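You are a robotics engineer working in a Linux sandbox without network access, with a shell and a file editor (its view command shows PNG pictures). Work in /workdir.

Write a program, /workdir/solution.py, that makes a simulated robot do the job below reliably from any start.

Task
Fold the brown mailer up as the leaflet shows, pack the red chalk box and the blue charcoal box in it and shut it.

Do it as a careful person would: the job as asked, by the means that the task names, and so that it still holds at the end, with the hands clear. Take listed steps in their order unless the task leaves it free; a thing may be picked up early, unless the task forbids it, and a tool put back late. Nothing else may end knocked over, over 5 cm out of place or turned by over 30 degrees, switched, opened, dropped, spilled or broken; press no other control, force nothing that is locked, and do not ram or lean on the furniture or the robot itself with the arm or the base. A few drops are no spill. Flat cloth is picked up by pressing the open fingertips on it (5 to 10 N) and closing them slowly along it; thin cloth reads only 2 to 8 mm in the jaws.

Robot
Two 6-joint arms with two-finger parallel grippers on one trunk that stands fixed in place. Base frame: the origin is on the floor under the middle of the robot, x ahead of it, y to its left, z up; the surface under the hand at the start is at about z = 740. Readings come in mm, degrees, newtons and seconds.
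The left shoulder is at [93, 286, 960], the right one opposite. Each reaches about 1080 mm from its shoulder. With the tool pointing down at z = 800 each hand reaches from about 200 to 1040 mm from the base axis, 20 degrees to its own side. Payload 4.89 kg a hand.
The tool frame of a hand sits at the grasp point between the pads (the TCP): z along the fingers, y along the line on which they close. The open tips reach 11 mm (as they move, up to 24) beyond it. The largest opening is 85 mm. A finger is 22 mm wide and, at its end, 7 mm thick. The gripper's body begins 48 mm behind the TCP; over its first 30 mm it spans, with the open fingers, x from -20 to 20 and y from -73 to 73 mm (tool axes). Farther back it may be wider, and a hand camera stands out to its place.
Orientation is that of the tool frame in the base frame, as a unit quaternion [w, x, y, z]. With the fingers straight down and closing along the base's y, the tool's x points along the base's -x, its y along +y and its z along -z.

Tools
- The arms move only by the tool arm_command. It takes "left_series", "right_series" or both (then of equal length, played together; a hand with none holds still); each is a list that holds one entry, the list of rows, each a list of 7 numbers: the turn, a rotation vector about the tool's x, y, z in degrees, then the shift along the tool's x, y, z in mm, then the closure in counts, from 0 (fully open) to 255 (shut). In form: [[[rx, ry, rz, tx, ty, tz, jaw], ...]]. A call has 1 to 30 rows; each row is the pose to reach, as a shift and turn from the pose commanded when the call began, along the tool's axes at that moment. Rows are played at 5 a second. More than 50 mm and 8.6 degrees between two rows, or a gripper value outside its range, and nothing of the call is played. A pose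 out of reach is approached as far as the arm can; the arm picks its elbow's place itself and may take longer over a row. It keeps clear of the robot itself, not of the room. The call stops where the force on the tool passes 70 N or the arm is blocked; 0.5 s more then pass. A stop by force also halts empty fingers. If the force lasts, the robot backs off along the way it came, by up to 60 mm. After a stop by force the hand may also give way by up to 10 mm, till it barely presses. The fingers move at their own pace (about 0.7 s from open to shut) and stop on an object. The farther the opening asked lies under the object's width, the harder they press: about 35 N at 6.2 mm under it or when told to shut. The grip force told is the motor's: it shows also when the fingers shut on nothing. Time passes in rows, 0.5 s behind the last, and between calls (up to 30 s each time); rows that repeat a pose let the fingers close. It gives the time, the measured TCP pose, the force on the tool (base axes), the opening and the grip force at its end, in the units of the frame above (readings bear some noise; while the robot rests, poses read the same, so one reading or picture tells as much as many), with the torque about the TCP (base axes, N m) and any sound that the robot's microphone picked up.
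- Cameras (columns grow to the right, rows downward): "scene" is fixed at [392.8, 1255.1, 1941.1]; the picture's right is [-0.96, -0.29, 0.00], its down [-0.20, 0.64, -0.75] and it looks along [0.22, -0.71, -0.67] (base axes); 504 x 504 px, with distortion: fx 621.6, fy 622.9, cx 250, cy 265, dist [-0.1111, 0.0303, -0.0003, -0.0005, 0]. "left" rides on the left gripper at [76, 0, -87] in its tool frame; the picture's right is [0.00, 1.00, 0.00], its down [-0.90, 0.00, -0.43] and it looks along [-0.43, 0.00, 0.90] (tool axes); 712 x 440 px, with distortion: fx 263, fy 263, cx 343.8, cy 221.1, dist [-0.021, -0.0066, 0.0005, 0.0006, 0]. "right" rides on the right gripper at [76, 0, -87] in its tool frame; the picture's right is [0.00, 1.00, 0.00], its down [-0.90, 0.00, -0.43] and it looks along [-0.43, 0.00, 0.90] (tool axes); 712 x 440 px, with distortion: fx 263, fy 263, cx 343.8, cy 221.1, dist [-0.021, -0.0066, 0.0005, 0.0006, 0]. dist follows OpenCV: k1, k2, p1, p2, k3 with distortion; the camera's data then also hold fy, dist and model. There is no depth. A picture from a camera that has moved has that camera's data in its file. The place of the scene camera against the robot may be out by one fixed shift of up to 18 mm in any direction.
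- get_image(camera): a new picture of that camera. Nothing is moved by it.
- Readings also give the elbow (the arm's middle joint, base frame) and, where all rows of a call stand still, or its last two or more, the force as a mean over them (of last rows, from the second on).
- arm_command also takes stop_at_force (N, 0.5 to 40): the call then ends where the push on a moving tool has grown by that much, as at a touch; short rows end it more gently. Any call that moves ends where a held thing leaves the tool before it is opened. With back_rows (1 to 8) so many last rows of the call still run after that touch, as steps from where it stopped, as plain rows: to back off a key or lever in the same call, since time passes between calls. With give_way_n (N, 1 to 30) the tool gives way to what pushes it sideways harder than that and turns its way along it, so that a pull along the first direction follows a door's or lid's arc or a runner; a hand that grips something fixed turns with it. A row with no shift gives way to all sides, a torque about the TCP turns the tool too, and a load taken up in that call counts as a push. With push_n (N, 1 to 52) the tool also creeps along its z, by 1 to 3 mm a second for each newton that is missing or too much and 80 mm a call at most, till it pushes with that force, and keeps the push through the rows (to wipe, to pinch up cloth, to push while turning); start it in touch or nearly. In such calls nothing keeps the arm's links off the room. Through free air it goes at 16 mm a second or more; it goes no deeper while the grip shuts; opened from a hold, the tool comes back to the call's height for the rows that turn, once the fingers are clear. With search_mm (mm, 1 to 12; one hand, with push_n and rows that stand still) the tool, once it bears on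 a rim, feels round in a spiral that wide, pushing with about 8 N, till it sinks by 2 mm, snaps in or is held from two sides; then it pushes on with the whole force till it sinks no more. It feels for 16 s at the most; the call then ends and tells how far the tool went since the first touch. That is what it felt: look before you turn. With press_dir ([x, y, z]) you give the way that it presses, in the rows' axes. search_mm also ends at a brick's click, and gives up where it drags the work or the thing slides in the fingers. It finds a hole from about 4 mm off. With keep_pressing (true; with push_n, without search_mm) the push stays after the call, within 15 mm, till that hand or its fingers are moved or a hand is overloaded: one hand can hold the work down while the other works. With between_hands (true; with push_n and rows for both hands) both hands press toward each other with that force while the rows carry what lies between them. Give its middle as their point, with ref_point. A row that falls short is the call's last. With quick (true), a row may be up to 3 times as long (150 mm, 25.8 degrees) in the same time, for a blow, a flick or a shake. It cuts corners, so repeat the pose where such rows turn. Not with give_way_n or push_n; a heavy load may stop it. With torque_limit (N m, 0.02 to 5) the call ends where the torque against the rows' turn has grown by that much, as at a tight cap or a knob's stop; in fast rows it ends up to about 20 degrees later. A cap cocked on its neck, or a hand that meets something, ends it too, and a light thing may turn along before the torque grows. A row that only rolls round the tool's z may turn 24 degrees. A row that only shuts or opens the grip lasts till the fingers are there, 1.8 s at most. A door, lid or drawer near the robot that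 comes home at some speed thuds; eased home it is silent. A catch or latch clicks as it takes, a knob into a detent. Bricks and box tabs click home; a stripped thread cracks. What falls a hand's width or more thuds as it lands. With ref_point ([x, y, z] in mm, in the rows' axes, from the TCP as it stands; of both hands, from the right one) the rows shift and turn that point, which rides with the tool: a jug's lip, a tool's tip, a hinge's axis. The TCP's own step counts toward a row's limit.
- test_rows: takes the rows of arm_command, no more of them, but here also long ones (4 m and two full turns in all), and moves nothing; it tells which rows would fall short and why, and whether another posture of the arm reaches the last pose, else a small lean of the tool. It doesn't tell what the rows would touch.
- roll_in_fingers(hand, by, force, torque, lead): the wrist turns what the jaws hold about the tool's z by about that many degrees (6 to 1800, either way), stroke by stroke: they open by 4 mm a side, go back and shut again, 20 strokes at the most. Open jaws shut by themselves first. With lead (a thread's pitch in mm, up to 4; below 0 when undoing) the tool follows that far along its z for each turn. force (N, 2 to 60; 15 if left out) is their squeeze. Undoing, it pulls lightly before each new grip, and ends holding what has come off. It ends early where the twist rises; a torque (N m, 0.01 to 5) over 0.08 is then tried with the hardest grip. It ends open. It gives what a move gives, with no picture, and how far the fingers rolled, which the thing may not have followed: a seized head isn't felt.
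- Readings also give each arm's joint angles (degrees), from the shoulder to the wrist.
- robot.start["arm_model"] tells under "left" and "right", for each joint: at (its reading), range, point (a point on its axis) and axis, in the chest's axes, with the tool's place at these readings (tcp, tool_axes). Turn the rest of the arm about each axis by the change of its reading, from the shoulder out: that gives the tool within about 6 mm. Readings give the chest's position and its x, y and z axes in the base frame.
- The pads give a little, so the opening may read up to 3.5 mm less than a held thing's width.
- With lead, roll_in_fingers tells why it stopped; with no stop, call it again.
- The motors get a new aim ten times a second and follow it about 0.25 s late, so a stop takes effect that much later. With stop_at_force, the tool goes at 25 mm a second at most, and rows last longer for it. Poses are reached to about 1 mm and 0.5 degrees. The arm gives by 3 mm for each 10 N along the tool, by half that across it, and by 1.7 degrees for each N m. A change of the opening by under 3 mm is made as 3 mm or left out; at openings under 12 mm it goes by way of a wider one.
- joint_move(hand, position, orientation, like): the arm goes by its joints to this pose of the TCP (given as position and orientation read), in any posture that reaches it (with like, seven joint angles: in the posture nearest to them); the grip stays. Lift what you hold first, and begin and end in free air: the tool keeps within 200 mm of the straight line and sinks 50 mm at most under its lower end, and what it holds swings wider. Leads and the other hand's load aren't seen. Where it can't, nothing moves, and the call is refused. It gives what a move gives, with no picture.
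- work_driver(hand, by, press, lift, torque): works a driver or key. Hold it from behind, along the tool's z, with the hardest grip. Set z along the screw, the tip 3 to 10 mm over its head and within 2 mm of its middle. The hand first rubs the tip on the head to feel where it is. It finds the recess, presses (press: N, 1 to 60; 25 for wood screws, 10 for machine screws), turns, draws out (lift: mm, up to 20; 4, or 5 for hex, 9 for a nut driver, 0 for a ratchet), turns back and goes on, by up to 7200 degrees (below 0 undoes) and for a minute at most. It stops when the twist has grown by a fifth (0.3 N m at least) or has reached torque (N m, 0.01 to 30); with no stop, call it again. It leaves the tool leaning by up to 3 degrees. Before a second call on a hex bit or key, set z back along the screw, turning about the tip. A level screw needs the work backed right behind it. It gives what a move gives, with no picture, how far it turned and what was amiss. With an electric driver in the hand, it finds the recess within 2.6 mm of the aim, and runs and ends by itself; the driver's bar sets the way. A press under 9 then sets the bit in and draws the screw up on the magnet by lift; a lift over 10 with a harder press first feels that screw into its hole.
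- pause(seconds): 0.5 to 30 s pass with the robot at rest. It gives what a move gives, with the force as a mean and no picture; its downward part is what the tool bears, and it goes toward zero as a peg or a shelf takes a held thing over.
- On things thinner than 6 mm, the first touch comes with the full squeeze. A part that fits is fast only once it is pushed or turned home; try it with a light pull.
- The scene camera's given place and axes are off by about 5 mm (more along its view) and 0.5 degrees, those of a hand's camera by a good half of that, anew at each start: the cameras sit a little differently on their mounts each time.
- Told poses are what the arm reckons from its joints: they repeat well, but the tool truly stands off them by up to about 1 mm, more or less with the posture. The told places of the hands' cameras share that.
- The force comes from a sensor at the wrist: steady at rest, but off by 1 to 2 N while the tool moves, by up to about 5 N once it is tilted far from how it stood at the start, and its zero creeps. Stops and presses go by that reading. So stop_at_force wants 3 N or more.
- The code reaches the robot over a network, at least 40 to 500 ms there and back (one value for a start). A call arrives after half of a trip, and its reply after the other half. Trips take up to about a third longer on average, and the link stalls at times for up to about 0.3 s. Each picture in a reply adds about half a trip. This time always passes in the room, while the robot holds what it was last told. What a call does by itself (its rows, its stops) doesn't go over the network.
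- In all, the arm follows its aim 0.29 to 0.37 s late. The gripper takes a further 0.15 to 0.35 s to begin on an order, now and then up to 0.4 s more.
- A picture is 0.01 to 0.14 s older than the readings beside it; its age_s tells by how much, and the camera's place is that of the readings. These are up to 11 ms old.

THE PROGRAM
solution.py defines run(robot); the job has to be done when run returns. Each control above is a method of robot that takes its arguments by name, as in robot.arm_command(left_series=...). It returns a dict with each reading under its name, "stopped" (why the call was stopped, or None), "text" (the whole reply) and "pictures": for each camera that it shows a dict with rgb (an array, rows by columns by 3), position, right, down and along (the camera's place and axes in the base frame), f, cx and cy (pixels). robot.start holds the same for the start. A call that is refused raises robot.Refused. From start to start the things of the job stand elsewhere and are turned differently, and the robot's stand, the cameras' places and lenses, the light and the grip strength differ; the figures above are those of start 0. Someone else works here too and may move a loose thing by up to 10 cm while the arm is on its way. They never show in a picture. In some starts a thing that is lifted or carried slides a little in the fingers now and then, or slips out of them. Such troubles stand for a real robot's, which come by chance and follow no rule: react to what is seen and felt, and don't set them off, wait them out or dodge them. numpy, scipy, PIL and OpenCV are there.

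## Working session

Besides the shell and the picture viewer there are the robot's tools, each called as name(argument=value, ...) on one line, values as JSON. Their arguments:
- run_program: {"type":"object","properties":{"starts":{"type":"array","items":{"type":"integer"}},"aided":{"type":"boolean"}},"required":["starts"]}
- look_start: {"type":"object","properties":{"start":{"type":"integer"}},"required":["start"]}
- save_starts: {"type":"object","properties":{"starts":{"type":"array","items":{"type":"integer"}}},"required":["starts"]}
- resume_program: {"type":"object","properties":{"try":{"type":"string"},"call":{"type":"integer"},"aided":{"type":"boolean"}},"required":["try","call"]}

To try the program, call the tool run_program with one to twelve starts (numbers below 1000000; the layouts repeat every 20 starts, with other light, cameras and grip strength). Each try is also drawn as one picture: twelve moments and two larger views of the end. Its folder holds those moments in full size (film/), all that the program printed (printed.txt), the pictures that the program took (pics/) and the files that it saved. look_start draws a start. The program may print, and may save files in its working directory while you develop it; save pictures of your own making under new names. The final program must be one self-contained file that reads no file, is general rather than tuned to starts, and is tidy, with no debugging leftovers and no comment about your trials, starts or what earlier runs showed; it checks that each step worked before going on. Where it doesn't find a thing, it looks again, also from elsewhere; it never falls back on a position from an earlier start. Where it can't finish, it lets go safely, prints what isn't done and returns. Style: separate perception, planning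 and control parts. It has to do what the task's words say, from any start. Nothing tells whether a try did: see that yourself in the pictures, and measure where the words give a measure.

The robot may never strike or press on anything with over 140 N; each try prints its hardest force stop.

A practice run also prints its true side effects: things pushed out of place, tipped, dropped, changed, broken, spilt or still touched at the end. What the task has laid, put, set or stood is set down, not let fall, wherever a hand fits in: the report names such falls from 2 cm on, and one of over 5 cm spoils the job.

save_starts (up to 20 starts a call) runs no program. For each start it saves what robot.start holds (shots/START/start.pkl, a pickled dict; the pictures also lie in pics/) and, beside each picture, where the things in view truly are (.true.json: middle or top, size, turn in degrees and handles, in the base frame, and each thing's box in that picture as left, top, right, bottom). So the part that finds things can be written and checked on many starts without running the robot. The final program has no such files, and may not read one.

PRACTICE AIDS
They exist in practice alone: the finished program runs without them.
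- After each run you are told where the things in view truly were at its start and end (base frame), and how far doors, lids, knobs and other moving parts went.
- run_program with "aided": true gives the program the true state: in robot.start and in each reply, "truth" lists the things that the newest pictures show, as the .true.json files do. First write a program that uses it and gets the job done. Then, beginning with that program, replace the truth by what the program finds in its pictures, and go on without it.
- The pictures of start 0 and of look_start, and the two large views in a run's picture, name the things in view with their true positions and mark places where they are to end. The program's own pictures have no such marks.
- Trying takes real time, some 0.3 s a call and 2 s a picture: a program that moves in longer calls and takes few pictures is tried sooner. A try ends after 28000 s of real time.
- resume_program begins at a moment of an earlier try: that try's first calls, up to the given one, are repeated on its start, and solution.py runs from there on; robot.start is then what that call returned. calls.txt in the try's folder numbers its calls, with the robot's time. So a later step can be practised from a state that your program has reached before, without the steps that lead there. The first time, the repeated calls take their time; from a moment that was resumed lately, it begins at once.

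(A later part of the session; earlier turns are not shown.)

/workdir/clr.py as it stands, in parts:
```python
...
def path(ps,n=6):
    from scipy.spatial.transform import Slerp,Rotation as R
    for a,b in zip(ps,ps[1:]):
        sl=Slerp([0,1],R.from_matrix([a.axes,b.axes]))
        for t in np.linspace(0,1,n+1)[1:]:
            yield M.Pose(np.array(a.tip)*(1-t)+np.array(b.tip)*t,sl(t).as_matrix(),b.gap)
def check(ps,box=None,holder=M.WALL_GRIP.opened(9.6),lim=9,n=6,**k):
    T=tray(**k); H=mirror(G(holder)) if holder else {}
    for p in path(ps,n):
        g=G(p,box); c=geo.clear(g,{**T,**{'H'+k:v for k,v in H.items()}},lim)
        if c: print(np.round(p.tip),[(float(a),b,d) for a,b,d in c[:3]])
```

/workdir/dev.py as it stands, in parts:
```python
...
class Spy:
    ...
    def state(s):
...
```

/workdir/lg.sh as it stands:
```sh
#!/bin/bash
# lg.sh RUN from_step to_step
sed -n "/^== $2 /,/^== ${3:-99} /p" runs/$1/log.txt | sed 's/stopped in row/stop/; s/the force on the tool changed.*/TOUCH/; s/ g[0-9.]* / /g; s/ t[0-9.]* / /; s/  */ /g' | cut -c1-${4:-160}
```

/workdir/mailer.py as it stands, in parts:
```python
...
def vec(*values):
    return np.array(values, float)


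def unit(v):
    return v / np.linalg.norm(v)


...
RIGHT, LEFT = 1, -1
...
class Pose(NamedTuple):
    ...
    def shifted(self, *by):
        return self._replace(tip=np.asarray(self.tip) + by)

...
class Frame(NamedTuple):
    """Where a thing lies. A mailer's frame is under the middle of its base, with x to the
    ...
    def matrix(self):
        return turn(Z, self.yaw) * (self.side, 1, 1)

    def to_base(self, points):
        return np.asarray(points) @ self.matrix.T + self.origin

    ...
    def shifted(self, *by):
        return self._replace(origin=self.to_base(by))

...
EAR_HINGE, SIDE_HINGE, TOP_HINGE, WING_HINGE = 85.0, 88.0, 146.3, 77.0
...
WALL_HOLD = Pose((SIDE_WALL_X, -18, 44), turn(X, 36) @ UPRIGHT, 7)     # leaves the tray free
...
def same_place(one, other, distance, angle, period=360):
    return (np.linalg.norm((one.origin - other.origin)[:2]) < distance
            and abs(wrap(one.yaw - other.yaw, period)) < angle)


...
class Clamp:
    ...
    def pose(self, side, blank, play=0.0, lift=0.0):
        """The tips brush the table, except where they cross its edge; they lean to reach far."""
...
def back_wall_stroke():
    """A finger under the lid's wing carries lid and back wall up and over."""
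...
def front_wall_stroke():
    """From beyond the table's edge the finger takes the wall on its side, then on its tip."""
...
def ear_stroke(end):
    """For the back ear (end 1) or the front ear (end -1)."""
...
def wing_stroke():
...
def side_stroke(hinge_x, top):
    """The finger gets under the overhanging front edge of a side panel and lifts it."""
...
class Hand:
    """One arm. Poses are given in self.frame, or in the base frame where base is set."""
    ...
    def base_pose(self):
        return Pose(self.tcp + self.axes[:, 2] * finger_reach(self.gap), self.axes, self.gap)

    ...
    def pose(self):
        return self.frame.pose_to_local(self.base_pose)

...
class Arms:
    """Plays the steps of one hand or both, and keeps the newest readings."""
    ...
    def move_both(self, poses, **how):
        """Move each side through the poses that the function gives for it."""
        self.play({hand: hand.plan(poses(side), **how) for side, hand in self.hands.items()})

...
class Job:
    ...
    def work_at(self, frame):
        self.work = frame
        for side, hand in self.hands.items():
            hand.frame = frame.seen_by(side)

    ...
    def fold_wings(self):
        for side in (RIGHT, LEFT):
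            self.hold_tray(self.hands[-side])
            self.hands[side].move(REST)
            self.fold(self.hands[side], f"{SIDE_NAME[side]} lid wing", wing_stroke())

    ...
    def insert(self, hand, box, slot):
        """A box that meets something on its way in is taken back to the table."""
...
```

resume_program(try="046_start18", call=40, aided=true)

```text
start 18: the program ran to its end; ended at 5776 s after 2863 calls; force stops 1, the hardest at 141 N; side effects: none; picture: runs/055_start18/film.png
truly, at the start (base frame, mm): brown mailer middle [748.0, 42.0, 741.0], turned -118.0 degrees; red chalk box middle [719.0, -236.0, 748.0], turned 135.0 degrees; brown mailer inside top [752.0, 40.0, 743.0], turned -118.0 degrees; blue charcoal box middle [838.0, 366.0, 748.0], turned -156.0 degrees; brown mailer left front ear middle [729.0, 174.0, 741.0], turned to -0.0 degrees (shut 90.0, open 0.0); brown mailer right inner wall middle [663.0, -119.0, 741.0], turned to -0.0 degrees (shut 90.0, open 0.0); brown mailer right wall top middle [678.0, -91.0, 741.0], turned to -0.0 degrees (shut 90.0, open 0.0); brown mailer right front ear middle [628.0, -16.0, 741.0], turned to -0.0 degrees (shut 90.0, open 0.0); brown mailer right outer wall middle [693.0, -62.0, 741.0], turned to -0.0 degrees (shut 90.0, open 0.0); brown mailer left inner wall middle [833.0, 202.0, 741.0], turned to -0.0 degrees (shut 90.0, open 0.0); brown mailer left wall top middle [819.0, 174.0, 741.0], turned to -0.0 degrees (shut 90.0, open 0.0); brown mailer front wall middle [677.0, 79.0, 741.0], turned to 0.0 degrees (shut 90.0, open 0.0); brown mailer left outer wall middle [803.0, 145.0, 741.0], turned to -0.0 degrees (shut 90.0, open 0.0); brown mailer right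 back ear middle [768.0, -90.0, 741.0], turned to 0.0 degrees (shut 90.0, open 0.0); brown mailer left back ear middle [868.0, 99.0, 741.0], turned to 0.0 degrees (shut 90.0, open 0.0); brown mailer right lid wing middle [843.0, -120.0, 741.0], turned to 0.0 degrees (shut 90.0, open 0.0)
truly, at the end (base frame, mm): brown mailer middle [562.0, -40.0, 740.0], turned -92.0 degrees; red chalk box middle [695.0, -369.0, 748.0], turned 0.0 degrees; blue charcoal box middle [838.0, 366.0, 748.0], turned -156.0 degrees; brown mailer left inner wall middle [569.0, 141.0, 741.0], turned to 0.1 degrees (shut 90.0, open 0.0); brown mailer right back ear middle [637.0, -149.0, 749.0], turned to 17.6 degrees (shut 90.0, open 0.0); brown mailer left wall top middle [568.0, 110.0, 741.0], turned to -0.1 degrees (shut 90.0, open 0.0); brown mailer right lid wing middle [718.0, -144.0, 742.0], turned to 0.1 degrees (shut 90.0, open 0.0); brown mailer left outer wall middle [567.0, 78.0, 741.0], turned to 0.0 degrees (shut 90.0, open 0.0); brown mailer left front ear middle [487.0, 70.0, 738.0], turned to -0.3 degrees (shut 90.0, open 0.0); brown mailer back wall middle [643.0, -43.0, 742.0], turned to -1.9 degrees (shut 90.0, open 0.0); brown mailer right outer wall middle [558.0, -157.0, 740.0], turned to 0.2 degrees (shut 90.0, open 0.0); brown mailer lid middle [722.0, -46.0, 742.0], turned to -0.3 degrees (shut 90.0, open 0.0); brown mailer right wall top middle [557.0, -190.0, 741.0], turned to 0.7 degrees (shut 90.0, open 0.0); brown mailer left back ear middle [645.0, 64.0, 743.0], turned to 0.8 degrees (shut 90.0, open 0.0); brown mailer right inner wall middle [556.0, -221.0, 741.0], turned to 0.8 degrees (shut 90.0, open 0.0); brown mailer tuck flap middle [797.0, -49.0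, 742.0], turned to 0.2 degrees (shut 90.0, open 0.0)
truly, parts that move: brown mailer left front ear turns from 90 (shut) to 0 (open) degrees: -0 at the start, -9.3 to 0.5 on the way, -0.3 at the end; brown mailer right inner wall turns from 90 (shut) to 0 (open) degrees: -0 at the start, -0 to 1.5 on the way, 0.8 at the end; brown mailer right wall top turns from 90 (shut) to 0 (open) degrees: -0 at the start, -0 to 1.5 on the way, 0.7 at the end; brown mailer right front ear turns from 90 (shut) to 0 (open) degrees: -0 at the start, -0.1 to -0 on the way, -0.1 at the end; brown mailer right outer wall turns from 90 (shut) to 0 (open) degrees: -0 at the start, -0.2 to 3.4 on the way, 0.2 at the end; brown mailer left inner wall turns from 90 (shut) to 0 (open) degrees: -0 at the start, -4 to 1.3 on the way, 0.1 at the end; brown mailer left wall top turns from 90 (shut) to 0 (open) degrees: -0 at the start, -1.5 to 4.6 on the way, -0.1 at the end; brown mailer front wall turns from 90 (shut) to 0 (open) degrees: 0 at the start, -0.1 to 3.6 on the way, 0 at the end
(0, 0) 32 [('jump', 1, (609, -1, 743, -91)), ('STOP', 59, '141', 'l', (600, 8, 743, -93)), ('jump', 60, (611, 1, 744, -90)), ('jump', 61, (608, 6, 742, -91)), ('jump', 102, (605, -3, 742, -91))]
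(2, -0.5) 130 [('jump', 0, (609, -3, 743, -90)), ('jump', 1, (609, -3, 743, -89)), ('jump', 2, (608, -3, 743, -90)), ('jump', 3, (609, -3, 742, -89)), ('jump', 4, (608, -3, 743, -89))]
(6, 0) 130 [('jump', 0, (605, -4, 743, -88)), ('jump', 1, (603, -4, 743, -88)), ('jump', 2, (605, -4, 743, -88)), ('jump', 3, (604, -4, 743, -88)), ('jump', 4, (603, -4, 743, -88))]
(12, 0) 130 [('jump', 0, (598, -6, 742, -89)), ('jump', 1, (598, -6, 742, -89)), ('jump', 2, (599, -6, 743, -89)), ('jump', 3, (599, -6, 743, -88)), ('jump', 4, (598, -6, 743, -88))]
(-6, 0) 130 [('jump', 0, (570, -8, 742, -88)), ('jump', 1, (560, -40, 740, -91)), ('jump', 2, (561, -39, 740, -91)), ('jump', 3, (561, -40, 740, -91)), ('jump', 4, (561, -40, 740, -91))]
```

```bash
cd /workdir
cat > stress.py <<'E'
import dev,mailer as M,numpy as np,re
from mailer import *
def stress(robot,cases,n,seed=1,Cl=None):
    """cases: (back, yaw) of the end frame"""
    spy=dev.Spy(robot); spy.log=lambda *a:None; a=M.Arms(spy); rng=np.random.default_rng(seed)
    w0=Frame(vec(612,0,740.38),-89.98); cl=(Cl or Clamp)([Frame(vec(748,42,740.38),-118),Frame(vec(700,0,740.38),-104),w0],w0)
    def truth():
        x=spy.T['brown mailer']; return Frame(vec(*x['centre'][:2],740.38),x['yaw'])
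    def tell(): x=spy.T['brown mailer']; return (*[int(v) for v in x['centre']],int(x['yaw']))
    at=lambda fs,play=0,lift=0:(lambda s:[cl.pose(s,f,play,lift) for f in fs])
    def reseat(work):
        out=lambda s:a.hands[s].base_pose.shifted(*w0.matrix@vec(8*s,4*s,0.5))
        a.move_both(lambda s:[out(s)],base=True,dwell=2,speed=3)
        a.move_both(lambda s:[a.hands[s].base_pose.shifted(0,0,30)],base=True,dwell=4); f=truth()
        a.move_both(at([f],12,20),base=True); a.move_both(lambda s:at([f],12)(s)+at([f])(s),base=True,speed=4)
        a.move_both(at([work]),base=True,speed=5,dwell=2)
    if Cl: reseat(w0.shifted(0,14,0))
    for back,yaw in cases:
        work=Frame(w0.to_base((0,back,0)),w0.yaw+yaw); ev=[]; last=-9; run=0
        a.move_both(at([work.shifted(0,7,0)]),base=True,speed=4)
        for i in range(n):
            w=Frame(work.to_base((0,rng.uniform(-1,1),0)),work.yaw+rng.uniform(-.4,.4)); e=None
            try:
                a.move_both(at([w.shifted(0,y,0) for y in(3,6,3,0)]),base=True,dwell=2)
                if spy.T['brown mailer']['centre'][2]>742.5 or not same_place(truth(),w,5,3): e=('jump',i,tell())
            except Unfinished as x:
                x=str(x); e=('STOP',i,x.split('limit at ')[-1][:3],re.search(r'row \d+ \(.',x).group(0),tell())
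            if e:
                ev.append(e); run=run+1 if i==last+1 else 0; last=i
                if run>2: print('rig broken',(back,yaw),i,ev); return
                try: reseat(work)
                except Unfinished as x: ev.append('stop in reseat')
        print((back,yaw),len(ev),ev[:12],flush=True)
E
cat > t.py <<'E'
import stress
def run(robot):
    stress.stress(robot,[(12,0),(-6,0),(0,0)],300,seed=7)
E
```

```text
(no output)
```

resume_program(try="046_start18", call=40, aided=true)

```text
start 18: the program ran to its end; ended at 1995 s after 923 calls; force stops 0; side effects: none; picture: runs/056_start18/film.png
truly, at the start (base frame, mm): brown mailer middle [748.0, 42.0, 741.0], turned -118.0 degrees; red chalk box middle [719.0, -236.0, 748.0], turned 135.0 degrees; brown mailer inside top [752.0, 40.0, 743.0], turned -118.0 degrees; blue charcoal box middle [838.0, 366.0, 748.0], turned -156.0 degrees; brown mailer left front ear middle [729.0, 174.0, 741.0], turned to -0.0 degrees (shut 90.0, open 0.0); brown mailer right inner wall middle [663.0, -119.0, 741.0], turned to -0.0 degrees (shut 90.0, open 0.0); brown mailer right wall top middle [678.0, -91.0, 741.0], turned to -0.0 degrees (shut 90.0, open 0.0); brown mailer right front ear middle [628.0, -16.0, 741.0], turned to -0.0 degrees (shut 90.0, open 0.0); brown mailer right outer wall middle [693.0, -62.0, 741.0], turned to -0.0 degrees (shut 90.0, open 0.0); brown mailer left inner wall middle [833.0, 202.0, 741.0], turned to -0.0 degrees (shut 90.0, open 0.0); brown mailer left wall top middle [819.0, 174.0, 741.0], turned to -0.0 degrees (shut 90.0, open 0.0); brown mailer front wall middle [677.0, 79.0, 741.0], turned to 0.0 degrees (shut 90.0, open 0.0); brown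 mailer left outer wall middle [803.0, 145.0, 741.0], turned to -0.0 degrees (shut 90.0, open 0.0); brown mailer right back ear middle [768.0, -90.0, 741.0], turned to 0.0 degrees (shut 90.0, open 0.0); brown mailer left back ear middle [868.0, 99.0, 741.0], turned to 0.0 degrees (shut 90.0, open 0.0); brown mailer right lid wing middle [843.0, -120.0, 741.0], turned to 0.0 degrees (shut 90.0, open 0.0)
truly, at the end (base frame, mm): brown mailer middle [616.0, 2.0, 742.0], turned -92.0 degrees; red chalk box middle [695.0, -369.0, 748.0], turned 0.0 degrees; brown mailer inside top [620.0, 2.0, 743.0], turned -92.0 degrees; blue charcoal box middle [838.0, 366.0, 748.0], turned -156.0 degrees; brown mailer right wall top middle [611.0, -148.0, 742.0], turned to 0.1 degrees (shut 90.0, open 0.0); brown mailer left wall top middle [621.0, 152.0, 742.0], turned to 0.1 degrees (shut 90.0, open 0.0); brown mailer left outer wall middle [620.0, 120.0, 742.0], turned to 0.0 degrees (shut 90.0, open 0.0); brown mailer right outer wall middle [612.0, -115.0, 742.0], turned to -0.0 degrees (shut 90.0, open 0.0); brown mailer right inner wall middle [610.0, -179.0, 742.0], turned to 0.0 degrees (shut 90.0, open 0.0); brown mailer left inner wall middle [623.0, 183.0, 742.0], turned to 0.0 degrees (shut 90.0, open 0.0); brown mailer left front ear middle [541.0, 112.0, 741.0], turned to -1.6 degrees (shut 90.0, open 0.0); brown mailer right back ear middle [691.0, -108.0, 742.0], turned to -0.2 degrees (shut 90.0, open 0.0); brown mailer right front ear middle [533.0, -102.0, 741.0], turned to -0.0 degrees (shut 90.0, open 0.0); brown mailer left back ear middle [699.0, 107.0, 742.0], turned to 0.1 degrees (shut 90.0, open 0.0); brown mailer right lid wing middle [772.0, -102.0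, 742.0], turned to 0.1 degrees (shut 90.0, open 0.0); brown mailer front wall middle [536.0, 5.0, 741.0], turned to -0.2 degrees (shut 90.0, open 0.0)
truly, parts that move: brown mailer left front ear turns from 90 (shut) to 0 (open) degrees: -0 at the start, -3.5 to 1.4 on the way, -1.6 at the end; brown mailer right inner wall turns from 90 (shut) to 0 (open) degrees: -0 at the start, -0 to 0.1 on the way, 0 at the end; brown mailer right wall top turns from 90 (shut) to 0 (open) degrees: -0 at the start, -0 to 0.2 on the way, 0.1 at the end; brown mailer right front ear turns from 90 (shut) to 0 (open) degrees: -0 at the start, -0 to -0 on the way, -0 at the end; brown mailer right outer wall turns from 90 (shut) to 0 (open) degrees: -0 at the start, -0.2 to 0.2 on the way, -0 at the end; brown mailer left inner wall turns from 90 (shut) to 0 (open) degrees: -0 at the start, -0 to 0.1 on the way, 0 at the end; brown mailer left wall top turns from 90 (shut) to 0 (open) degrees: -0 at the start, -0 to 0.2 on the way, 0.1 at the end; brown mailer front wall turns from 90 (shut) to 0 (open) degrees: 0 at the start, -0.3 to 0 on the way, -0.2 at the end
(12, 0) 0 []
(-6, 0) 0 []
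(0, 0) 4 [('jump', 0, (613, 2, 742, -93)), ('jump', 289, (616, 2, 742, -92)), ('jump', 293, (616, 2, 742, -92)), ('jump', 298, (616, 2, 742, -92))]
```

```bash
cd /workdir
cat >> dev.py <<'E'
def attach_by_holder(robot,n,side,table=740.4):
    """a Job in a run without state.pkl: the work frame comes from the hand that holds the tray"""
    spy=Spy(robot,n); job=spy.job=M.Job(spy); h=job.tray_holder=job.hands[side]
    for o in job.hands.values(): o.gap=0 if o.width<4 else o.width
    h.gap=7; P=h.base_pose; f=M.Frame(M.vec(0,0,0),-90.0,side)
    o=P.tip-f.to_base(M.WALL_HOLD.tip); job.table=o[2]; job.work_at(M.Frame(M.vec(o[0],0,o[2]),-90.0)); print('work',o)
    _l=spy.log
    def log(*a): _l(*a); print(' '.join(map(str,a)).replace('stopped in row','stop')[:190])
    spy.log=log; print(spy.state())
    _s=M.Hand.stroke
    def stroke(h,*a,**k):
        v=_s(h,*a,**k); spy.log(f'   spring {v:.2f}'); return v
    M.Hand.stroke=stroke
    return job,spy
E
cat > t.py <<'E'
import dev,mailer as M
from mailer import *
def run(robot):
    job,spy=dev.attach_by_holder(robot,188,LEFT)
    job.fold_wings()
E
for r in 032_start7 032_start8 032_start10 032_start12 033_start15 033_start16; do echo $r; ./lg.sh $r 8 9 150 | grep -E "lid=|wing=|spring|B=" ; done
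```

```text
032_start7
#178 fold.stroke r:F[-1.1 -2. -0.8] w0.0 | M=(0,1,3,1,1) lid=-3 rwing=167 
#180 fold.stroke r:F[ 1.1 0.1 -0.9] w0.0 | M=(0,0,2,0,0) lid=-2 rwing=96 
 spring 1.61
#186 fold_wings.hold_tray l:F[-2.8 1.1 0.7] w0.0 | M=(-1,-1,2,0,0) lid=-1 
#189 fold.stroke l:F[-4.1 2.1 1.2] w0.0 | M=(0,1,3,-1,1) lid=-3 lwing=164 rbe=90 
#191 fold.stroke l:F[-2.9 1. 0.9] w0.0 | M=(-1,-1,2,0,0) lid=-2 lwing=95 
 spring 1.64
032_start8
#171 fold.stroke r:F[-3.3 -0.9 -2.9] w0.0 | M=(0,0,2,1,1) lid=-4 rwing=169 
#173 fold.stroke r:F[-2. 0.6 -3.3] w0.0 | M=(0,0,2,0,0) lid=-2 rwing=98 
 spring 2.39
#182 fold.stroke l:F[0.9 3.1 1. ] w0.0 | M=(-2,1,3,-1,1) lid=-4 lwing=166 
#184 fold.stroke l:F[2.2 1.9 0.7] w0.0 | M=(-2,0,2,0,0) lid=-2 lwing=96 rbe=89 
 spring 1.94
032_start10
#162 fold.stroke r:F[-1.2 -1.8 -2.7] w0.0 | M=(0,2,3,1,1) lid=-4 rwing=165 
#164 fold.stroke r:F[ 1. -0.5 -2.6] w0.0 | M=(0,1,2,0,0) lid=-2 rwing=96 
 spring 1.50
#173 fold.stroke l:F[-0.3 2.4 2.3] w0.0 | M=(0,2,3,-1,1) lid=-3 lwing=165 rtop=85 
#175 fold.stroke l:F[1.4 0.9 2. ] w0.0 | M=(-1,1,2,0,0) lid=-2 lwing=96 
 spring 1.32
032_start12
#185 fold.stroke r:F[ 0.9 -2.3 0.9] w0.0 | M=(0,2,3,1,1) lid=-3 rwing=166 
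#187 fold.stroke r:F[ 3.1 -0.6 0.9] w0.0 | M=(1,1,2,0,0) lid=-2 rwing=96 
 spring 2.60
#196 fold.stroke l:F[ 0.5 5. -0.9] w0.0 | M=(0,3,3,-1,1) lid=-3 lwing=162 rtop=82 
#198 fold.stroke l:F[ 1.7 3. -1.6] w0.0 | M=(-1,1,2,0,0) lid=-2 lwing=93 
 spring 1.45
033_start15
#178 fold.stroke r:F[-1.9 -2.1 -0.7] w0.0 | M=(0,1,2,1,1) lbe=90 lfe=90 lid=-3 rwing=168 
#180 fold.stroke r:F[-0.6 -1.3 -1.1] w0.0 | M=(1,0,1,0,0) lbe=89 lfe=89 lid=-2 rwing=97 
 spring 2.51
#189 fold.stroke l:F[-1.7 1.8 1.6] w0.0 | M=(0,2,2,-1,1) lid=-3 lwing=164 rin=91 
#191 fold.stroke l:F[-0.3 0.5 0.9] w0.0 | M=(-1,1,1,0,0) lid=-1 lwing=95 
 spring 2.01
033_start16
#179 fold.stroke r:F[-2.1 1.6 -0.3] w0.0 | M=(1,1,3,1,1) lid=-3 rwing=166 
#181 fold.stroke r:F[-0.7 2.9 -0.5] w0.0 | M=(1,0,2,0,0) lid=-2 rwing=96 
 spring 1.50
#190 fold.stroke l:F[-1.9 -1.2 0. ] w0.0 | M=(-1,2,3,-2,1) lid=-3 lwing=163 rbe=90 rfe=90 
#192 fold.stroke l:F[-0.2 -2.6 -0.1] w0.0 | M=(-2,0,2,0,0) lid=-1 lwing=94 rbe=89 rfe=89 
 spring 1.95
```

resume_program(try="046_start21", call=188, aided=true)

```text
start 21: the program ran to its end; ended at 543 s after 16 calls; force stops 0; side effects: order mailer right side is still touched; order mailer right inner is still touched; picture: runs/057_start21/film.png
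truly, at the start (base frame, mm): brown mailer middle [764.0, -29.0, 741.0], turned 2.0 degrees; red chalk box middle [774.0, -286.0, 748.0], turned -113.0 degrees; brown mailer inside top [764.0, -25.0, 743.0], turned 2.0 degrees; blue charcoal box middle [804.0, 297.0, 748.0], turned 180.0 degrees; brown mailer left front ear middle [659.0, -112.0, 741.0], turned to -0.0 degrees (shut 90.0, open 0.0); brown mailer left inner wall middle [583.0, -35.0, 741.0], turned to -0.0 degrees (shut 90.0, open 0.0); brown mailer left wall top middle [614.0, -34.0, 741.0], turned to -0.0 degrees (shut 90.0, open 0.0); brown mailer left outer wall middle [647.0, -33.0, 741.0], turned to -0.0 degrees (shut 90.0, open 0.0); brown mailer front wall middle [767.0, -109.0, 741.0], turned to 0.0 degrees (shut 90.0, open 0.0); brown mailer left lid wing middle [661.0, 127.0, 741.0], turned to 0.0 degrees (shut 90.0, open 0.0); brown mailer left back ear middle [654.0, 46.0, 741.0], turned to 0.0 degrees (shut 90.0, open 0.0); brown mailer right front ear middle [874.0, -105.0, 741.0], turned to -0.0 degrees (shut 90.0, open 0.0); brown mailer tuck flap middle [757.0, 205.0, 741.0], turned to -0.0 degrees (shut 90.0, open 0.0); brown mailer back wall middle [762.0, 51.0, 741.0], turned to -0.0 degrees (shut 90.0, open 0.0); brown mailer lid middle [759.0, 130.0, 741.0], turned to -0.0 degrees (shut 90.0, open 0.0); brown mailer right outer wall middle [882.0, -26.0, 741.0], turned to -0.0 degrees (shut 90.0, open 0.0)
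truly, at the end (base frame, mm): brown mailer middle [672.0, 1.0, 742.0], turned -90.0 degrees; red chalk box middle [700.0, -370.0, 748.0], turned 180.0 degrees; brown mailer inside top [676.0, 1.0, 743.0], turned -90.0 degrees; blue charcoal box middle [804.0, 297.0, 748.0], turned 180.0 degrees; brown mailer right wall top middle [672.0, -84.0, 800.0], turned to 91.4 degrees (shut 90.0, open 0.0); brown mailer right front ear middle [643.0, -84.0, 770.0], turned to 89.4 degrees (shut 90.0, open 0.0); brown mailer right inner wall middle [672.0, -81.0, 772.0], turned to 89.0 degrees (shut 90.0, open 0.0); brown mailer right outer wall middle [672.0, -88.0, 771.0], turned to 89.6 degrees (shut 90.0, open 0.0); brown mailer right back ear middle [701.0, -84.0, 770.0], turned to 89.4 degrees (shut 90.0, open 0.0); brown mailer right lid wing middle [705.0, -74.0, 851.0], turned to 96.3 degrees (shut 90.0, open 0.0); brown mailer front wall middle [621.0, 1.0, 771.0], turned to 89.7 degrees (shut 90.0, open 0.0); brown mailer back wall middle [724.0, 1.0, 771.0], turned to 89.2 degrees (shut 90.0, open 0.0); brown mailer lid middle [727.0, 1.0, 850.0], turned to -1.4 degrees (shut 90.0, open 0.0); brown mailer left lid wing middle [706.0, 76.0, 851.0], turned to 94.5 degrees (shut 90.0, open 0.0); brown mailer left wall top middle [673.0, 86.0, 799.0], turned to 92.1 degrees (shut 90.0, open 0.0); brown mailer left outer wall middle [673.0, 89.0, 771.0], turned to 89.5 degrees (shut 90.0, open 0.0)
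truly, parts that move: brown mailer left front ear turns from 90 (shut) to 0 (open) degrees: -0 at the start, -27.5 to 146 on the way, 89.4 at the end; brown mailer left inner wall turns from 90 (shut) to 0 (open) degrees: -0 at the start, -0 to 109.7 on the way, 87.2 at the end; brown mailer left wall top turns from 90 (shut) to 0 (open) degrees: -0 at the start, -0 to 99.3 on the way, 92.1 at the end; brown mailer left outer wall turns from 90 (shut) to 0 (open) degrees: -0 at the start, -0.1 to 90.4 on the way, 89.5 at the end; brown mailer front wall turns from 90 (shut) to 0 (open) degrees: 0 at the start, -0.4 to 146.3 on the way, 89.7 at the end; brown mailer left lid wing turns from 90 (shut) to 0 (open) degrees: 0 at the start, 0 to 163.6 on the way, 94.5 at the end; brown mailer left back ear turns from 90 (shut) to 0 (open) degrees: 0 at the start, -24.5 to 148.9 on the way, 89.4 at the end; brown mailer right front ear turns from 90 (shut) to 0 (open) degrees: -0 at the start, -27.5 to 148.6 on the way, 89.4 at the end
work [674.2   0.1 741. ]
B=89 F=90 M=(1,-1,1,0,0) blue=(-297,130,7,-90,0) lbe=90 lfe=90 lid=-1 lin=87 lout=90 ltop=94 red=(370,26,7,-90,0) rfe=89 rtop=92 rwing=10
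#189 t500.8 fold_wings r:F[-1.9  0.4  0.2] w0.0 g17.4 | rin=88 
#190 t504.5 fold.stroke r:F[-2.1 -0.4  0.3] w0.0 g17.3 | rbe=89 
#191 t508.6 fold.stroke r:F[-3.2 -0.8  0. ] w0.0 g17.8 | M=(0,0,2,1,1) lid=-3 rwing=167 
#192 t512.5 stroke.grip r:F[-3.2 -0.7  0. ] w0.0 g17.4 |  
#193 t515.1 fold.stroke r:F[-2.1  0.1  0.4] w0.0 g18.0 | M=(1,-1,1,0,0) lid=-2 rout=90 rwing=96 
   spring 1.18
#194 t517.9 fold_wings.hold_tray r:F[-0.6 -2.4  0. ] w32.0 g0.1 | M=(1,-2,1,0,0) 
#195 t519.4 fold_wings.hold_tray r:F[-0.8 -2.9  0. ] w32.0 g0.0 |  
#196 t522.3 hold_tray.pinch_wall r:F[-1.1 -5.   0.3] w9.6 g7.9 | M=(0,-2,1,0,0) rbe=90 rfe=90 rin=89 
#197 t524.2 let_go_of_wall.grip l:F[-1.5 -0.6  0.4] w32.0 g0.1 | M=(-1,-2,1,0,0) lbe=89 lfe=89 ltop=92 
#198 t525.6 hold_tray.let_go_of_wall l:F[-1.6 -0.2 -0.2] w32.0 g0.0 | rbe=89 rfe=89 
#199 t527.7 fold_wings.hold_tray l:F[-0.4 -0.1 -2.2] w0.0 g17.2 |  
#200 t528.6 fold_wings l:F[-0.3  0.1 -2.4] w0.0 g17.8 |  
#201 t532.4 fold.stroke l:F[-0.7  0.4 -1.9] w0.0 g17.5 |  
#202 t536.5 fold.stroke l:F[-2.4  1.5 -2.2] w0.0 g17.4 | M=(0,1,2,-2,1) lid=-4 lwing=164 rbe=90 rfe=90 rtop=91 
#203 t540.4 stroke.grip l:F[-2.3  1.1 -2.4] w0.0 g17.6 |  
#204 t543.0 fold.stroke l:F[-0.7 -0.3 -2.2] w0.0 g18.1 | M=(-1,-2,1,0,0) lid=-1 lwing=94 rbe=89 rfe=89 
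   spring 1.82
```

```bash
cd /workdir && cat > t.py <<'E'
import dev,mailer as M,numpy as np
def run(robot):
    spy=dev.Spy(robot); r=robot.start
    print(spy.state())
    for h in M.Arms(spy).hands.values():
        h.gap=0 if h.width<4 else 7; print(h.name,h.base_pose.tip,h.force,h.width)
E
```

```text
(no output)
```

resume_program(try="046_start21", call=201, aided=true)

```text
start 21: the program ran to its end; ended at 532 s after 0 calls; force stops 0; side effects: order mailer right side is still touched; order mailer right inner is still touched; picture: runs/058_start21/film.png
truly, at the start (base frame, mm): brown mailer middle [764.0, -29.0, 741.0], turned 2.0 degrees; red chalk box middle [774.0, -286.0, 748.0], turned -113.0 degrees; brown mailer inside top [764.0, -25.0, 743.0], turned 2.0 degrees; blue charcoal box middle [804.0, 297.0, 748.0], turned 180.0 degrees; brown mailer left front ear middle [659.0, -112.0, 741.0], turned to -0.0 degrees (shut 90.0, open 0.0); brown mailer left inner wall middle [583.0, -35.0, 741.0], turned to -0.0 degrees (shut 90.0, open 0.0); brown mailer left wall top middle [614.0, -34.0, 741.0], turned to -0.0 degrees (shut 90.0, open 0.0); brown mailer left outer wall middle [647.0, -33.0, 741.0], turned to -0.0 degrees (shut 90.0, open 0.0); brown mailer front wall middle [767.0, -109.0, 741.0], turned to 0.0 degrees (shut 90.0, open 0.0); brown mailer left lid wing middle [661.0, 127.0, 741.0], turned to 0.0 degrees (shut 90.0, open 0.0); brown mailer left back ear middle [654.0, 46.0, 741.0], turned to 0.0 degrees (shut 90.0, open 0.0); brown mailer right front ear middle [874.0, -105.0, 741.0], turned to -0.0 degrees (shut 90.0, open 0.0); brown mailer tuck flap middle [757.0, 205.0, 741.0], turned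 to -0.0 degrees (shut 90.0, open 0.0); brown mailer back wall middle [762.0, 51.0, 741.0], turned to -0.0 degrees (shut 90.0, open 0.0); brown mailer lid middle [759.0, 130.0, 741.0], turned to -0.0 degrees (shut 90.0, open 0.0); brown mailer right outer wall middle [882.0, -26.0, 741.0], turned to -0.0 degrees (shut 90.0, open 0.0)
truly, at the end (base frame, mm): brown mailer middle [672.0, 1.0, 742.0], turned -90.0 degrees; red chalk box middle [700.0, -370.0, 748.0], turned 180.0 degrees; blue charcoal box middle [804.0, 297.0, 748.0], turned 180.0 degrees; brown mailer right wall top middle [672.0, -84.0, 800.0], turned to 91.7 degrees (shut 90.0, open 0.0); brown mailer right front ear middle [643.0, -84.0, 770.0], turned to 89.4 degrees (shut 90.0, open 0.0); brown mailer right inner wall middle [672.0, -81.0, 772.0], turned to 88.7 degrees (shut 90.0, open 0.0); brown mailer right outer wall middle [672.0, -88.0, 771.0], turned to 89.6 degrees (shut 90.0, open 0.0); brown mailer left lid wing middle [725.0, 99.0, 850.0], turned to 0.1 degrees (shut 90.0, open 0.0); brown mailer right lid wing middle [705.0, -74.0, 851.0], turned to 95.9 degrees (shut 90.0, open 0.0); brown mailer front wall middle [620.0, 1.0, 770.0], turned to 89.7 degrees (shut 90.0, open 0.0); brown mailer left wall top middle [672.0, 86.0, 799.0], turned to 92.2 degrees (shut 90.0, open 0.0); brown mailer back wall middle [724.0, 1.0, 771.0], turned to 89.4 degrees (shut 90.0, open 0.0); brown mailer lid middle [726.0, 1.0, 850.0], turned to -1.5 degrees (shut 90.0, open 0.0); brown mailer left outer wall middle [672.0, 89.0, 771.0], turned to 89.5 degrees (shut 90.0, open 0.0); brown mailer left inner wall middle [672.0, 82.0, 771.0], turned to 87.1 degrees (shut 90.0, open 0.0); brown mailer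 tuck flap middle [728.0, 2.0, 925.0], turned to -0.0 degrees (shut 90.0, open 0.0)
truly, parts that move: brown mailer left front ear turns from 90 (shut) to 0 (open) degrees: -0 at the start, -0 to 90 on the way, 89.4 at the end; brown mailer left inner wall turns from 90 (shut) to 0 (open) degrees: -0 at the start, -0 to 87.1 on the way, 87.1 at the end; brown mailer left wall top turns from 90 (shut) to 0 (open) degrees: -0 at the start, -0 to 93.9 on the way, 92.2 at the end; brown mailer left outer wall turns from 90 (shut) to 0 (open) degrees: -0 at the start, -0 to 90.4 on the way, 89.5 at the end; brown mailer front wall turns from 90 (shut) to 0 (open) degrees: 0 at the start, 0 to 89.7 on the way, 89.7 at the end; brown mailer left lid wing turns from 90 (shut) to 0 (open) degrees: 0 at the start, 0 to 0.1 on the way, 0.1 at the end; brown mailer left back ear turns from 90 (shut) to 0 (open) degrees: 0 at the start, 0 to 0 on the way, 0 at the end; brown mailer right front ear turns from 90 (shut) to 0 (open) degrees: -0 at the start, -0 to 89.6 on the way, 89.4 at the end
B=89 F=90 M=(672,1,742,-90,0) blue=(804,297,748,180,0) lid=-2 lout=90 ltop=92 rbe=89 red=(700,-370,748,180,0) rfe=89 rin=89 rout=90 rtop=92 rwing=96
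right [656.5 -84.2 784.9] [-1.1 -2.5  0.2] 9.6
left [759.  122.8 844.3] [-0.5  0.5 -1.4] 0.0
```

resume_program(try="046_start21", call=203, aided=true)

```text
start 21: the program ran to its end; ended at 540 s after 0 calls; force stops 0; side effects: order mailer lid is still touched; order mailer right side is still touched; order mailer right inner is still touched; picture: runs/059_start21/film.png
truly, at the start (base frame, mm): brown mailer middle [764.0, -29.0, 741.0], turned 2.0 degrees; red chalk box middle [774.0, -286.0, 748.0], turned -113.0 degrees; brown mailer inside top [764.0, -25.0, 743.0], turned 2.0 degrees; blue charcoal box middle [804.0, 297.0, 748.0], turned 180.0 degrees; brown mailer left front ear middle [659.0, -112.0, 741.0], turned to -0.0 degrees (shut 90.0, open 0.0); brown mailer left inner wall middle [583.0, -35.0, 741.0], turned to -0.0 degrees (shut 90.0, open 0.0); brown mailer left wall top middle [614.0, -34.0, 741.0], turned to -0.0 degrees (shut 90.0, open 0.0); brown mailer left outer wall middle [647.0, -33.0, 741.0], turned to -0.0 degrees (shut 90.0, open 0.0); brown mailer front wall middle [767.0, -109.0, 741.0], turned to 0.0 degrees (shut 90.0, open 0.0); brown mailer left lid wing middle [661.0, 127.0, 741.0], turned to 0.0 degrees (shut 90.0, open 0.0); brown mailer left back ear middle [654.0, 46.0, 741.0], turned to 0.0 degrees (shut 90.0, open 0.0); brown mailer right front ear middle [874.0, -105.0, 741.0], turned to -0.0 degrees (shut 90.0, open 0.0); brown mailer tuck flap middle [757.0, 205.0, 741.0], turned to -0.0 degrees (shut 90.0, open 0.0); brown mailer back wall middle [762.0, 51.0, 741.0], turned to -0.0 degrees (shut 90.0, open 0.0); brown mailer lid middle [759.0, 130.0, 741.0], turned to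 -0.0 degrees (shut 90.0, open 0.0); brown mailer right outer wall middle [882.0, -26.0, 741.0], turned to -0.0 degrees (shut 90.0, open 0.0)
truly, at the end (base frame, mm): brown mailer middle [667.0, 2.0, 742.0], turned -88.0 degrees; red chalk box middle [700.0, -370.0, 748.0], turned 180.0 degrees; brown mailer inside top [671.0, 2.0, 743.0], turned -88.0 degrees; blue charcoal box middle [804.0, 297.0, 748.0], turned 180.0 degrees; brown mailer right wall top middle [670.0, -83.0, 800.0], turned to 91.6 degrees (shut 90.0, open 0.0); brown mailer right front ear middle [641.0, -84.0, 770.0], turned to 89.5 degrees (shut 90.0, open 0.0); brown mailer right inner wall middle [670.0, -80.0, 771.0], turned to 88.8 degrees (shut 90.0, open 0.0); brown mailer left lid wing middle [694.0, 101.0, 846.0], turned to 1.4 degrees (shut 90.0, open 0.0); brown mailer right outer wall middle [670.0, -87.0, 771.0], turned to 89.6 degrees (shut 90.0, open 0.0); brown mailer right lid wing middle [681.0, -73.0, 838.0], turned to 95.9 degrees (shut 90.0, open 0.0); brown mailer lid middle [698.0, 3.0, 846.0], turned to 21.3 degrees (shut 90.0, open 0.0); brown mailer left wall top middle [664.0, 87.0, 799.0], turned to 92.2 degrees (shut 90.0, open 0.0); brown mailer tuck flap middle [669.0, 2.0, 915.0], turned to -0.0 degrees (shut 90.0, open 0.0); brown mailer front wall middle [616.0, 0.0, 770.0], turned to 89.7 degrees (shut 90.0, open 0.0); brown mailer left inner wall middle [665.0, 83.0, 771.0], turned to 87.1 degrees (shut 90.0, open 0.0); brown mailer left outer wall middle [664.0, 90.0, 771.0], turned to 89.5 degrees (shut 90.0, open 0.0)
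truly, parts that move: brown mailer left front ear turns from 90 (shut) to 0 (open) degrees: -0 at the start, -0 to -0 on the way, -0 at the end; brown mailer left inner wall turns from 90 (shut) to 0 (open) degrees: -0 at the start, -0 to 87.1 on the way, 87.1 at the end; brown mailer left wall top turns from 90 (shut) to 0 (open) degrees: -0 at the start, -0 to 92.2 on the way, 92.2 at the end; brown mailer left outer wall turns from 90 (shut) to 0 (open) degrees: -0 at the start, -0 to 89.5 on the way, 89.5 at the end; brown mailer front wall turns from 90 (shut) to 0 (open) degrees: 0 at the start, 0 to 89.7 on the way, 89.7 at the end; brown mailer left lid wing turns from 90 (shut) to 0 (open) degrees: 0 at the start, 0 to 1.4 on the way, 1.4 at the end; brown mailer left back ear turns from 90 (shut) to 0 (open) degrees: 0 at the start, 0 to 0 on the way, 0 at the end; brown mailer right front ear turns from 90 (shut) to 0 (open) degrees: -0 at the start, -0 to 89.5 on the way, 89.5 at the end
F=90 M=(667,2,742,-88,0) blue=(804,297,748,180,0) lid=21 lin=87 lout=90 ltop=92 lwing=1 red=(700,-370,748,180,0) rfe=90 rin=89 rout=90 rtop=92 rwing=96
right [657.  -83.6 784.3] [-2.9 -3.1  0.2] 10.4
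left [712.   47.5 843.8] [ 0.8  0.8 -0.8] 0.0
```

```bash
cd /workdir
cat > tmp/springs.py <<'E'
import re,glob,sys,numpy as np,collections
sys.path.insert(0,'/workdir')
from mailer import *
def dirn(s):
    return unit(np.subtract(s.bend[-1].tip,s.bend[-2].tip))
D={3:[('back',back_wall_stroke())],4:[('front',front_wall_stroke())],5:[('earF',ear_stroke(-1)),('earB',ear_stroke(1))]*2,6:[('in',side_stroke(TOP_HINGE,95)),('out',side_stroke(SIDE_HINGE,90))]*2,8:[('wing',wing_stroke())]*2}
res=collections.defaultdict(list)
for f in sorted(glob.glob('runs/03[2-9]*/log.txt')+glob.glob('runs/04*/log.txt')):
    L=open(f).read().split('\n'); step=None;k=0
    for i,l in enumerate(L):
        if l.startswith('== '): step=int(l.split()[1]);k=0
        if 'stroke.grip' in l and step in D and k<len(D[step]):
            h=re.search(r'([lr]):F\[(.*?)\]',l); side=1 if h[1]=='r' else -1; F=np.array(h[2].split(),float)
            sp=float(L[i+2].split()[1]) if 'spring' in L[i+2] else float(L[i+3].split()[1])
            cands=[np.array(m[1].split(),float) for j in range(i-2,i-14,-1) if (m:=re.search(h[1]+r':F\[(.*?)\]',L[j]))]
            free=min(cands,key=lambda c:abs(np.linalg.norm(F-c)-sp))
            name,s=D[step][k];k+=1
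            d=Frame(vec(0,0,0),-90,side).matrix@dirn(s)
            res[name].append((sp,(free-F)@d))
for n,v in res.items():
    v=np.array(v); print(n,len(v),'norm',v[:,0].min().round(1),v[:,0].max().round(1),'proj',np.sort(v[:,1])[:4].round(1),v[:,1].max().round(1))
E
python tmp/springs.py; sed -n 1,200p dry2.py | head -40; head -30 clr.py
```

```text
back 8 norm 9.5 13.5 proj [ 9.2 10.  10.6 10.6] 13.2
front 7 norm 8.2 11.2 proj [ 7.9  9.2 10.4 10.6] 11.0
earF 14 norm 0.6 1.6 proj [-0.5 -0.3  0.5  0.5] 1.5
earB 14 norm 0.9 4.1 proj [-0.8 -0.4 -0.4 -0. ] 2.8
in 14 norm 0.8 2.4 proj [0.4 0.6 0.7 0.9] 2.2
out 14 norm 0.7 4.5 proj [0.5 0.6 0.8 1. ] 4.4
wing 12 norm 1.3 2.6 proj [1.2 1.4 1.4 1.4] 2.5
"""kinematic dry run of mailer.py with clearances against the mailer model"""
import sys,traceback
from dry import *
import mailer as M, geo
np.set_printoptions(precision=0,suppress=True)
class D(Dry):
    def reply(s):
        r=super().reply()
        for h in HANDS: r[h+'_width']=min(85,s.w[h]+2.5); r[h+'_gripper_force']=20
        return r
    def arm_command(s,**kw):
        fr=[f for f in traceback.extract_stack() if f.filename.endswith('mailer.py') and f.name not in('play','send','move','<genexpr>','<lambda>','attempt')]
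        s.tag='.'.join(f'{f.name}:{f.lineno}' for f in fr[-2:])
        import io,contextlib
        b=io.StringIO()
        with contextlib.redirect_stdout(b): r=super().arm_command(**kw)
        if b.getvalue(): print(s.tag,b.getvalue().strip())
        if 'push_n' in kw:
            for h in HANDS: r[h+'_ft_force']=[0,0,2.9]
        return r
    def get_image(s,camera): return s.reply()
M.locate_on_side=lambda *a:None; M.Picture=lambda d:None; M.attempt=lambda w,a,**k:a(); M.lies_in_tray=lambda *a,**k:True
M.Hand.press=lambda h,f,dwell=0,slide=():None
M.Job.pinch_wall=lambda j,h,g:h.move(g)
_v=M.Job.seen_in_tray
def _s(j,h,b):
    _v(j,h,b); return j.work
M.Job.seen_in_tray=_s
_i=M.Job.insert
def _ins(j,h,b,s):
    _i(j,h,b,s); raise M.Slipped
M.Job.insert=_ins
class F(np.ndarray): pass
src=open('/workdir/mailer.py').read()
import contextlib
_h=M.Hand.holding
@contextlib.contextmanager
def holding(h,hold):
    h.move(*hold.approach,speed=30); h.move(hold.approach[-1].shifted(0,0,-9)); yield
    h.back_off(*hold.step_off); h.move(*hold.leave)
"""dev: clearance of right-hand poses (work frame) against the folded tray and the left holder"""
import numpy as np, geo, mailer as M
from geo import V
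def G(p,box=None):
    g=geo.hand(p.tcp,p.axes,p.gap+(2.5 if box else 0))
    if box: g['BOX']=geo.box(np.array(p.tip)+p.axes[:,2]*-1.5,V(box.length/2,box.width/2,8.5),p.axes)
    return g
def mirror(g): return {k:v*(-1,1,1) for k,v in g.items()}
def tray(lid=-35,tuck=80,wing=91):
    A={'front wall':88,'back wall':88,'lid':lid,'tuck flap':tuck}
    for w in('left','right'): A.update({w+' front ear':90,w+' back ear':90,w+' lid wing':wing,w+' outer wall':90,w+' wall top':90,w+' inner wall':90})
    return {k:v for k,v in geo.mailer(A).items() if 'ear' not in k and k!='base'}
def path(ps,n=6):
    from scipy.spatial.transform import Slerp,Rotation as R
    for a,b in zip(ps,ps[1:]):
        sl=Slerp([0,1],R.from_matrix([a.axes,b.axes]))
        for t in np.linspace(0,1,n+1)[1:]:
            yield M.Pose(np.array(a.tip)*(1-t)+np.array(b.tip)*t,sl(t).as_matrix(),b.gap)
def check(ps,box=None,holder=M.WALL_GRIP.opened(9.6),lim=9,n=6,**k):
    T=tray(**k); H=mirror(G(holder)) if holder else {}
    for p in path(ps,n):
        g=G(p,box); c=geo.clear(g,{**T,**{'H'+k:v for k,v in H.items()}},lim)
        if c: print(np.round(p.tip),[(float(a),b,d) for a,b,d in c[:3]])
```

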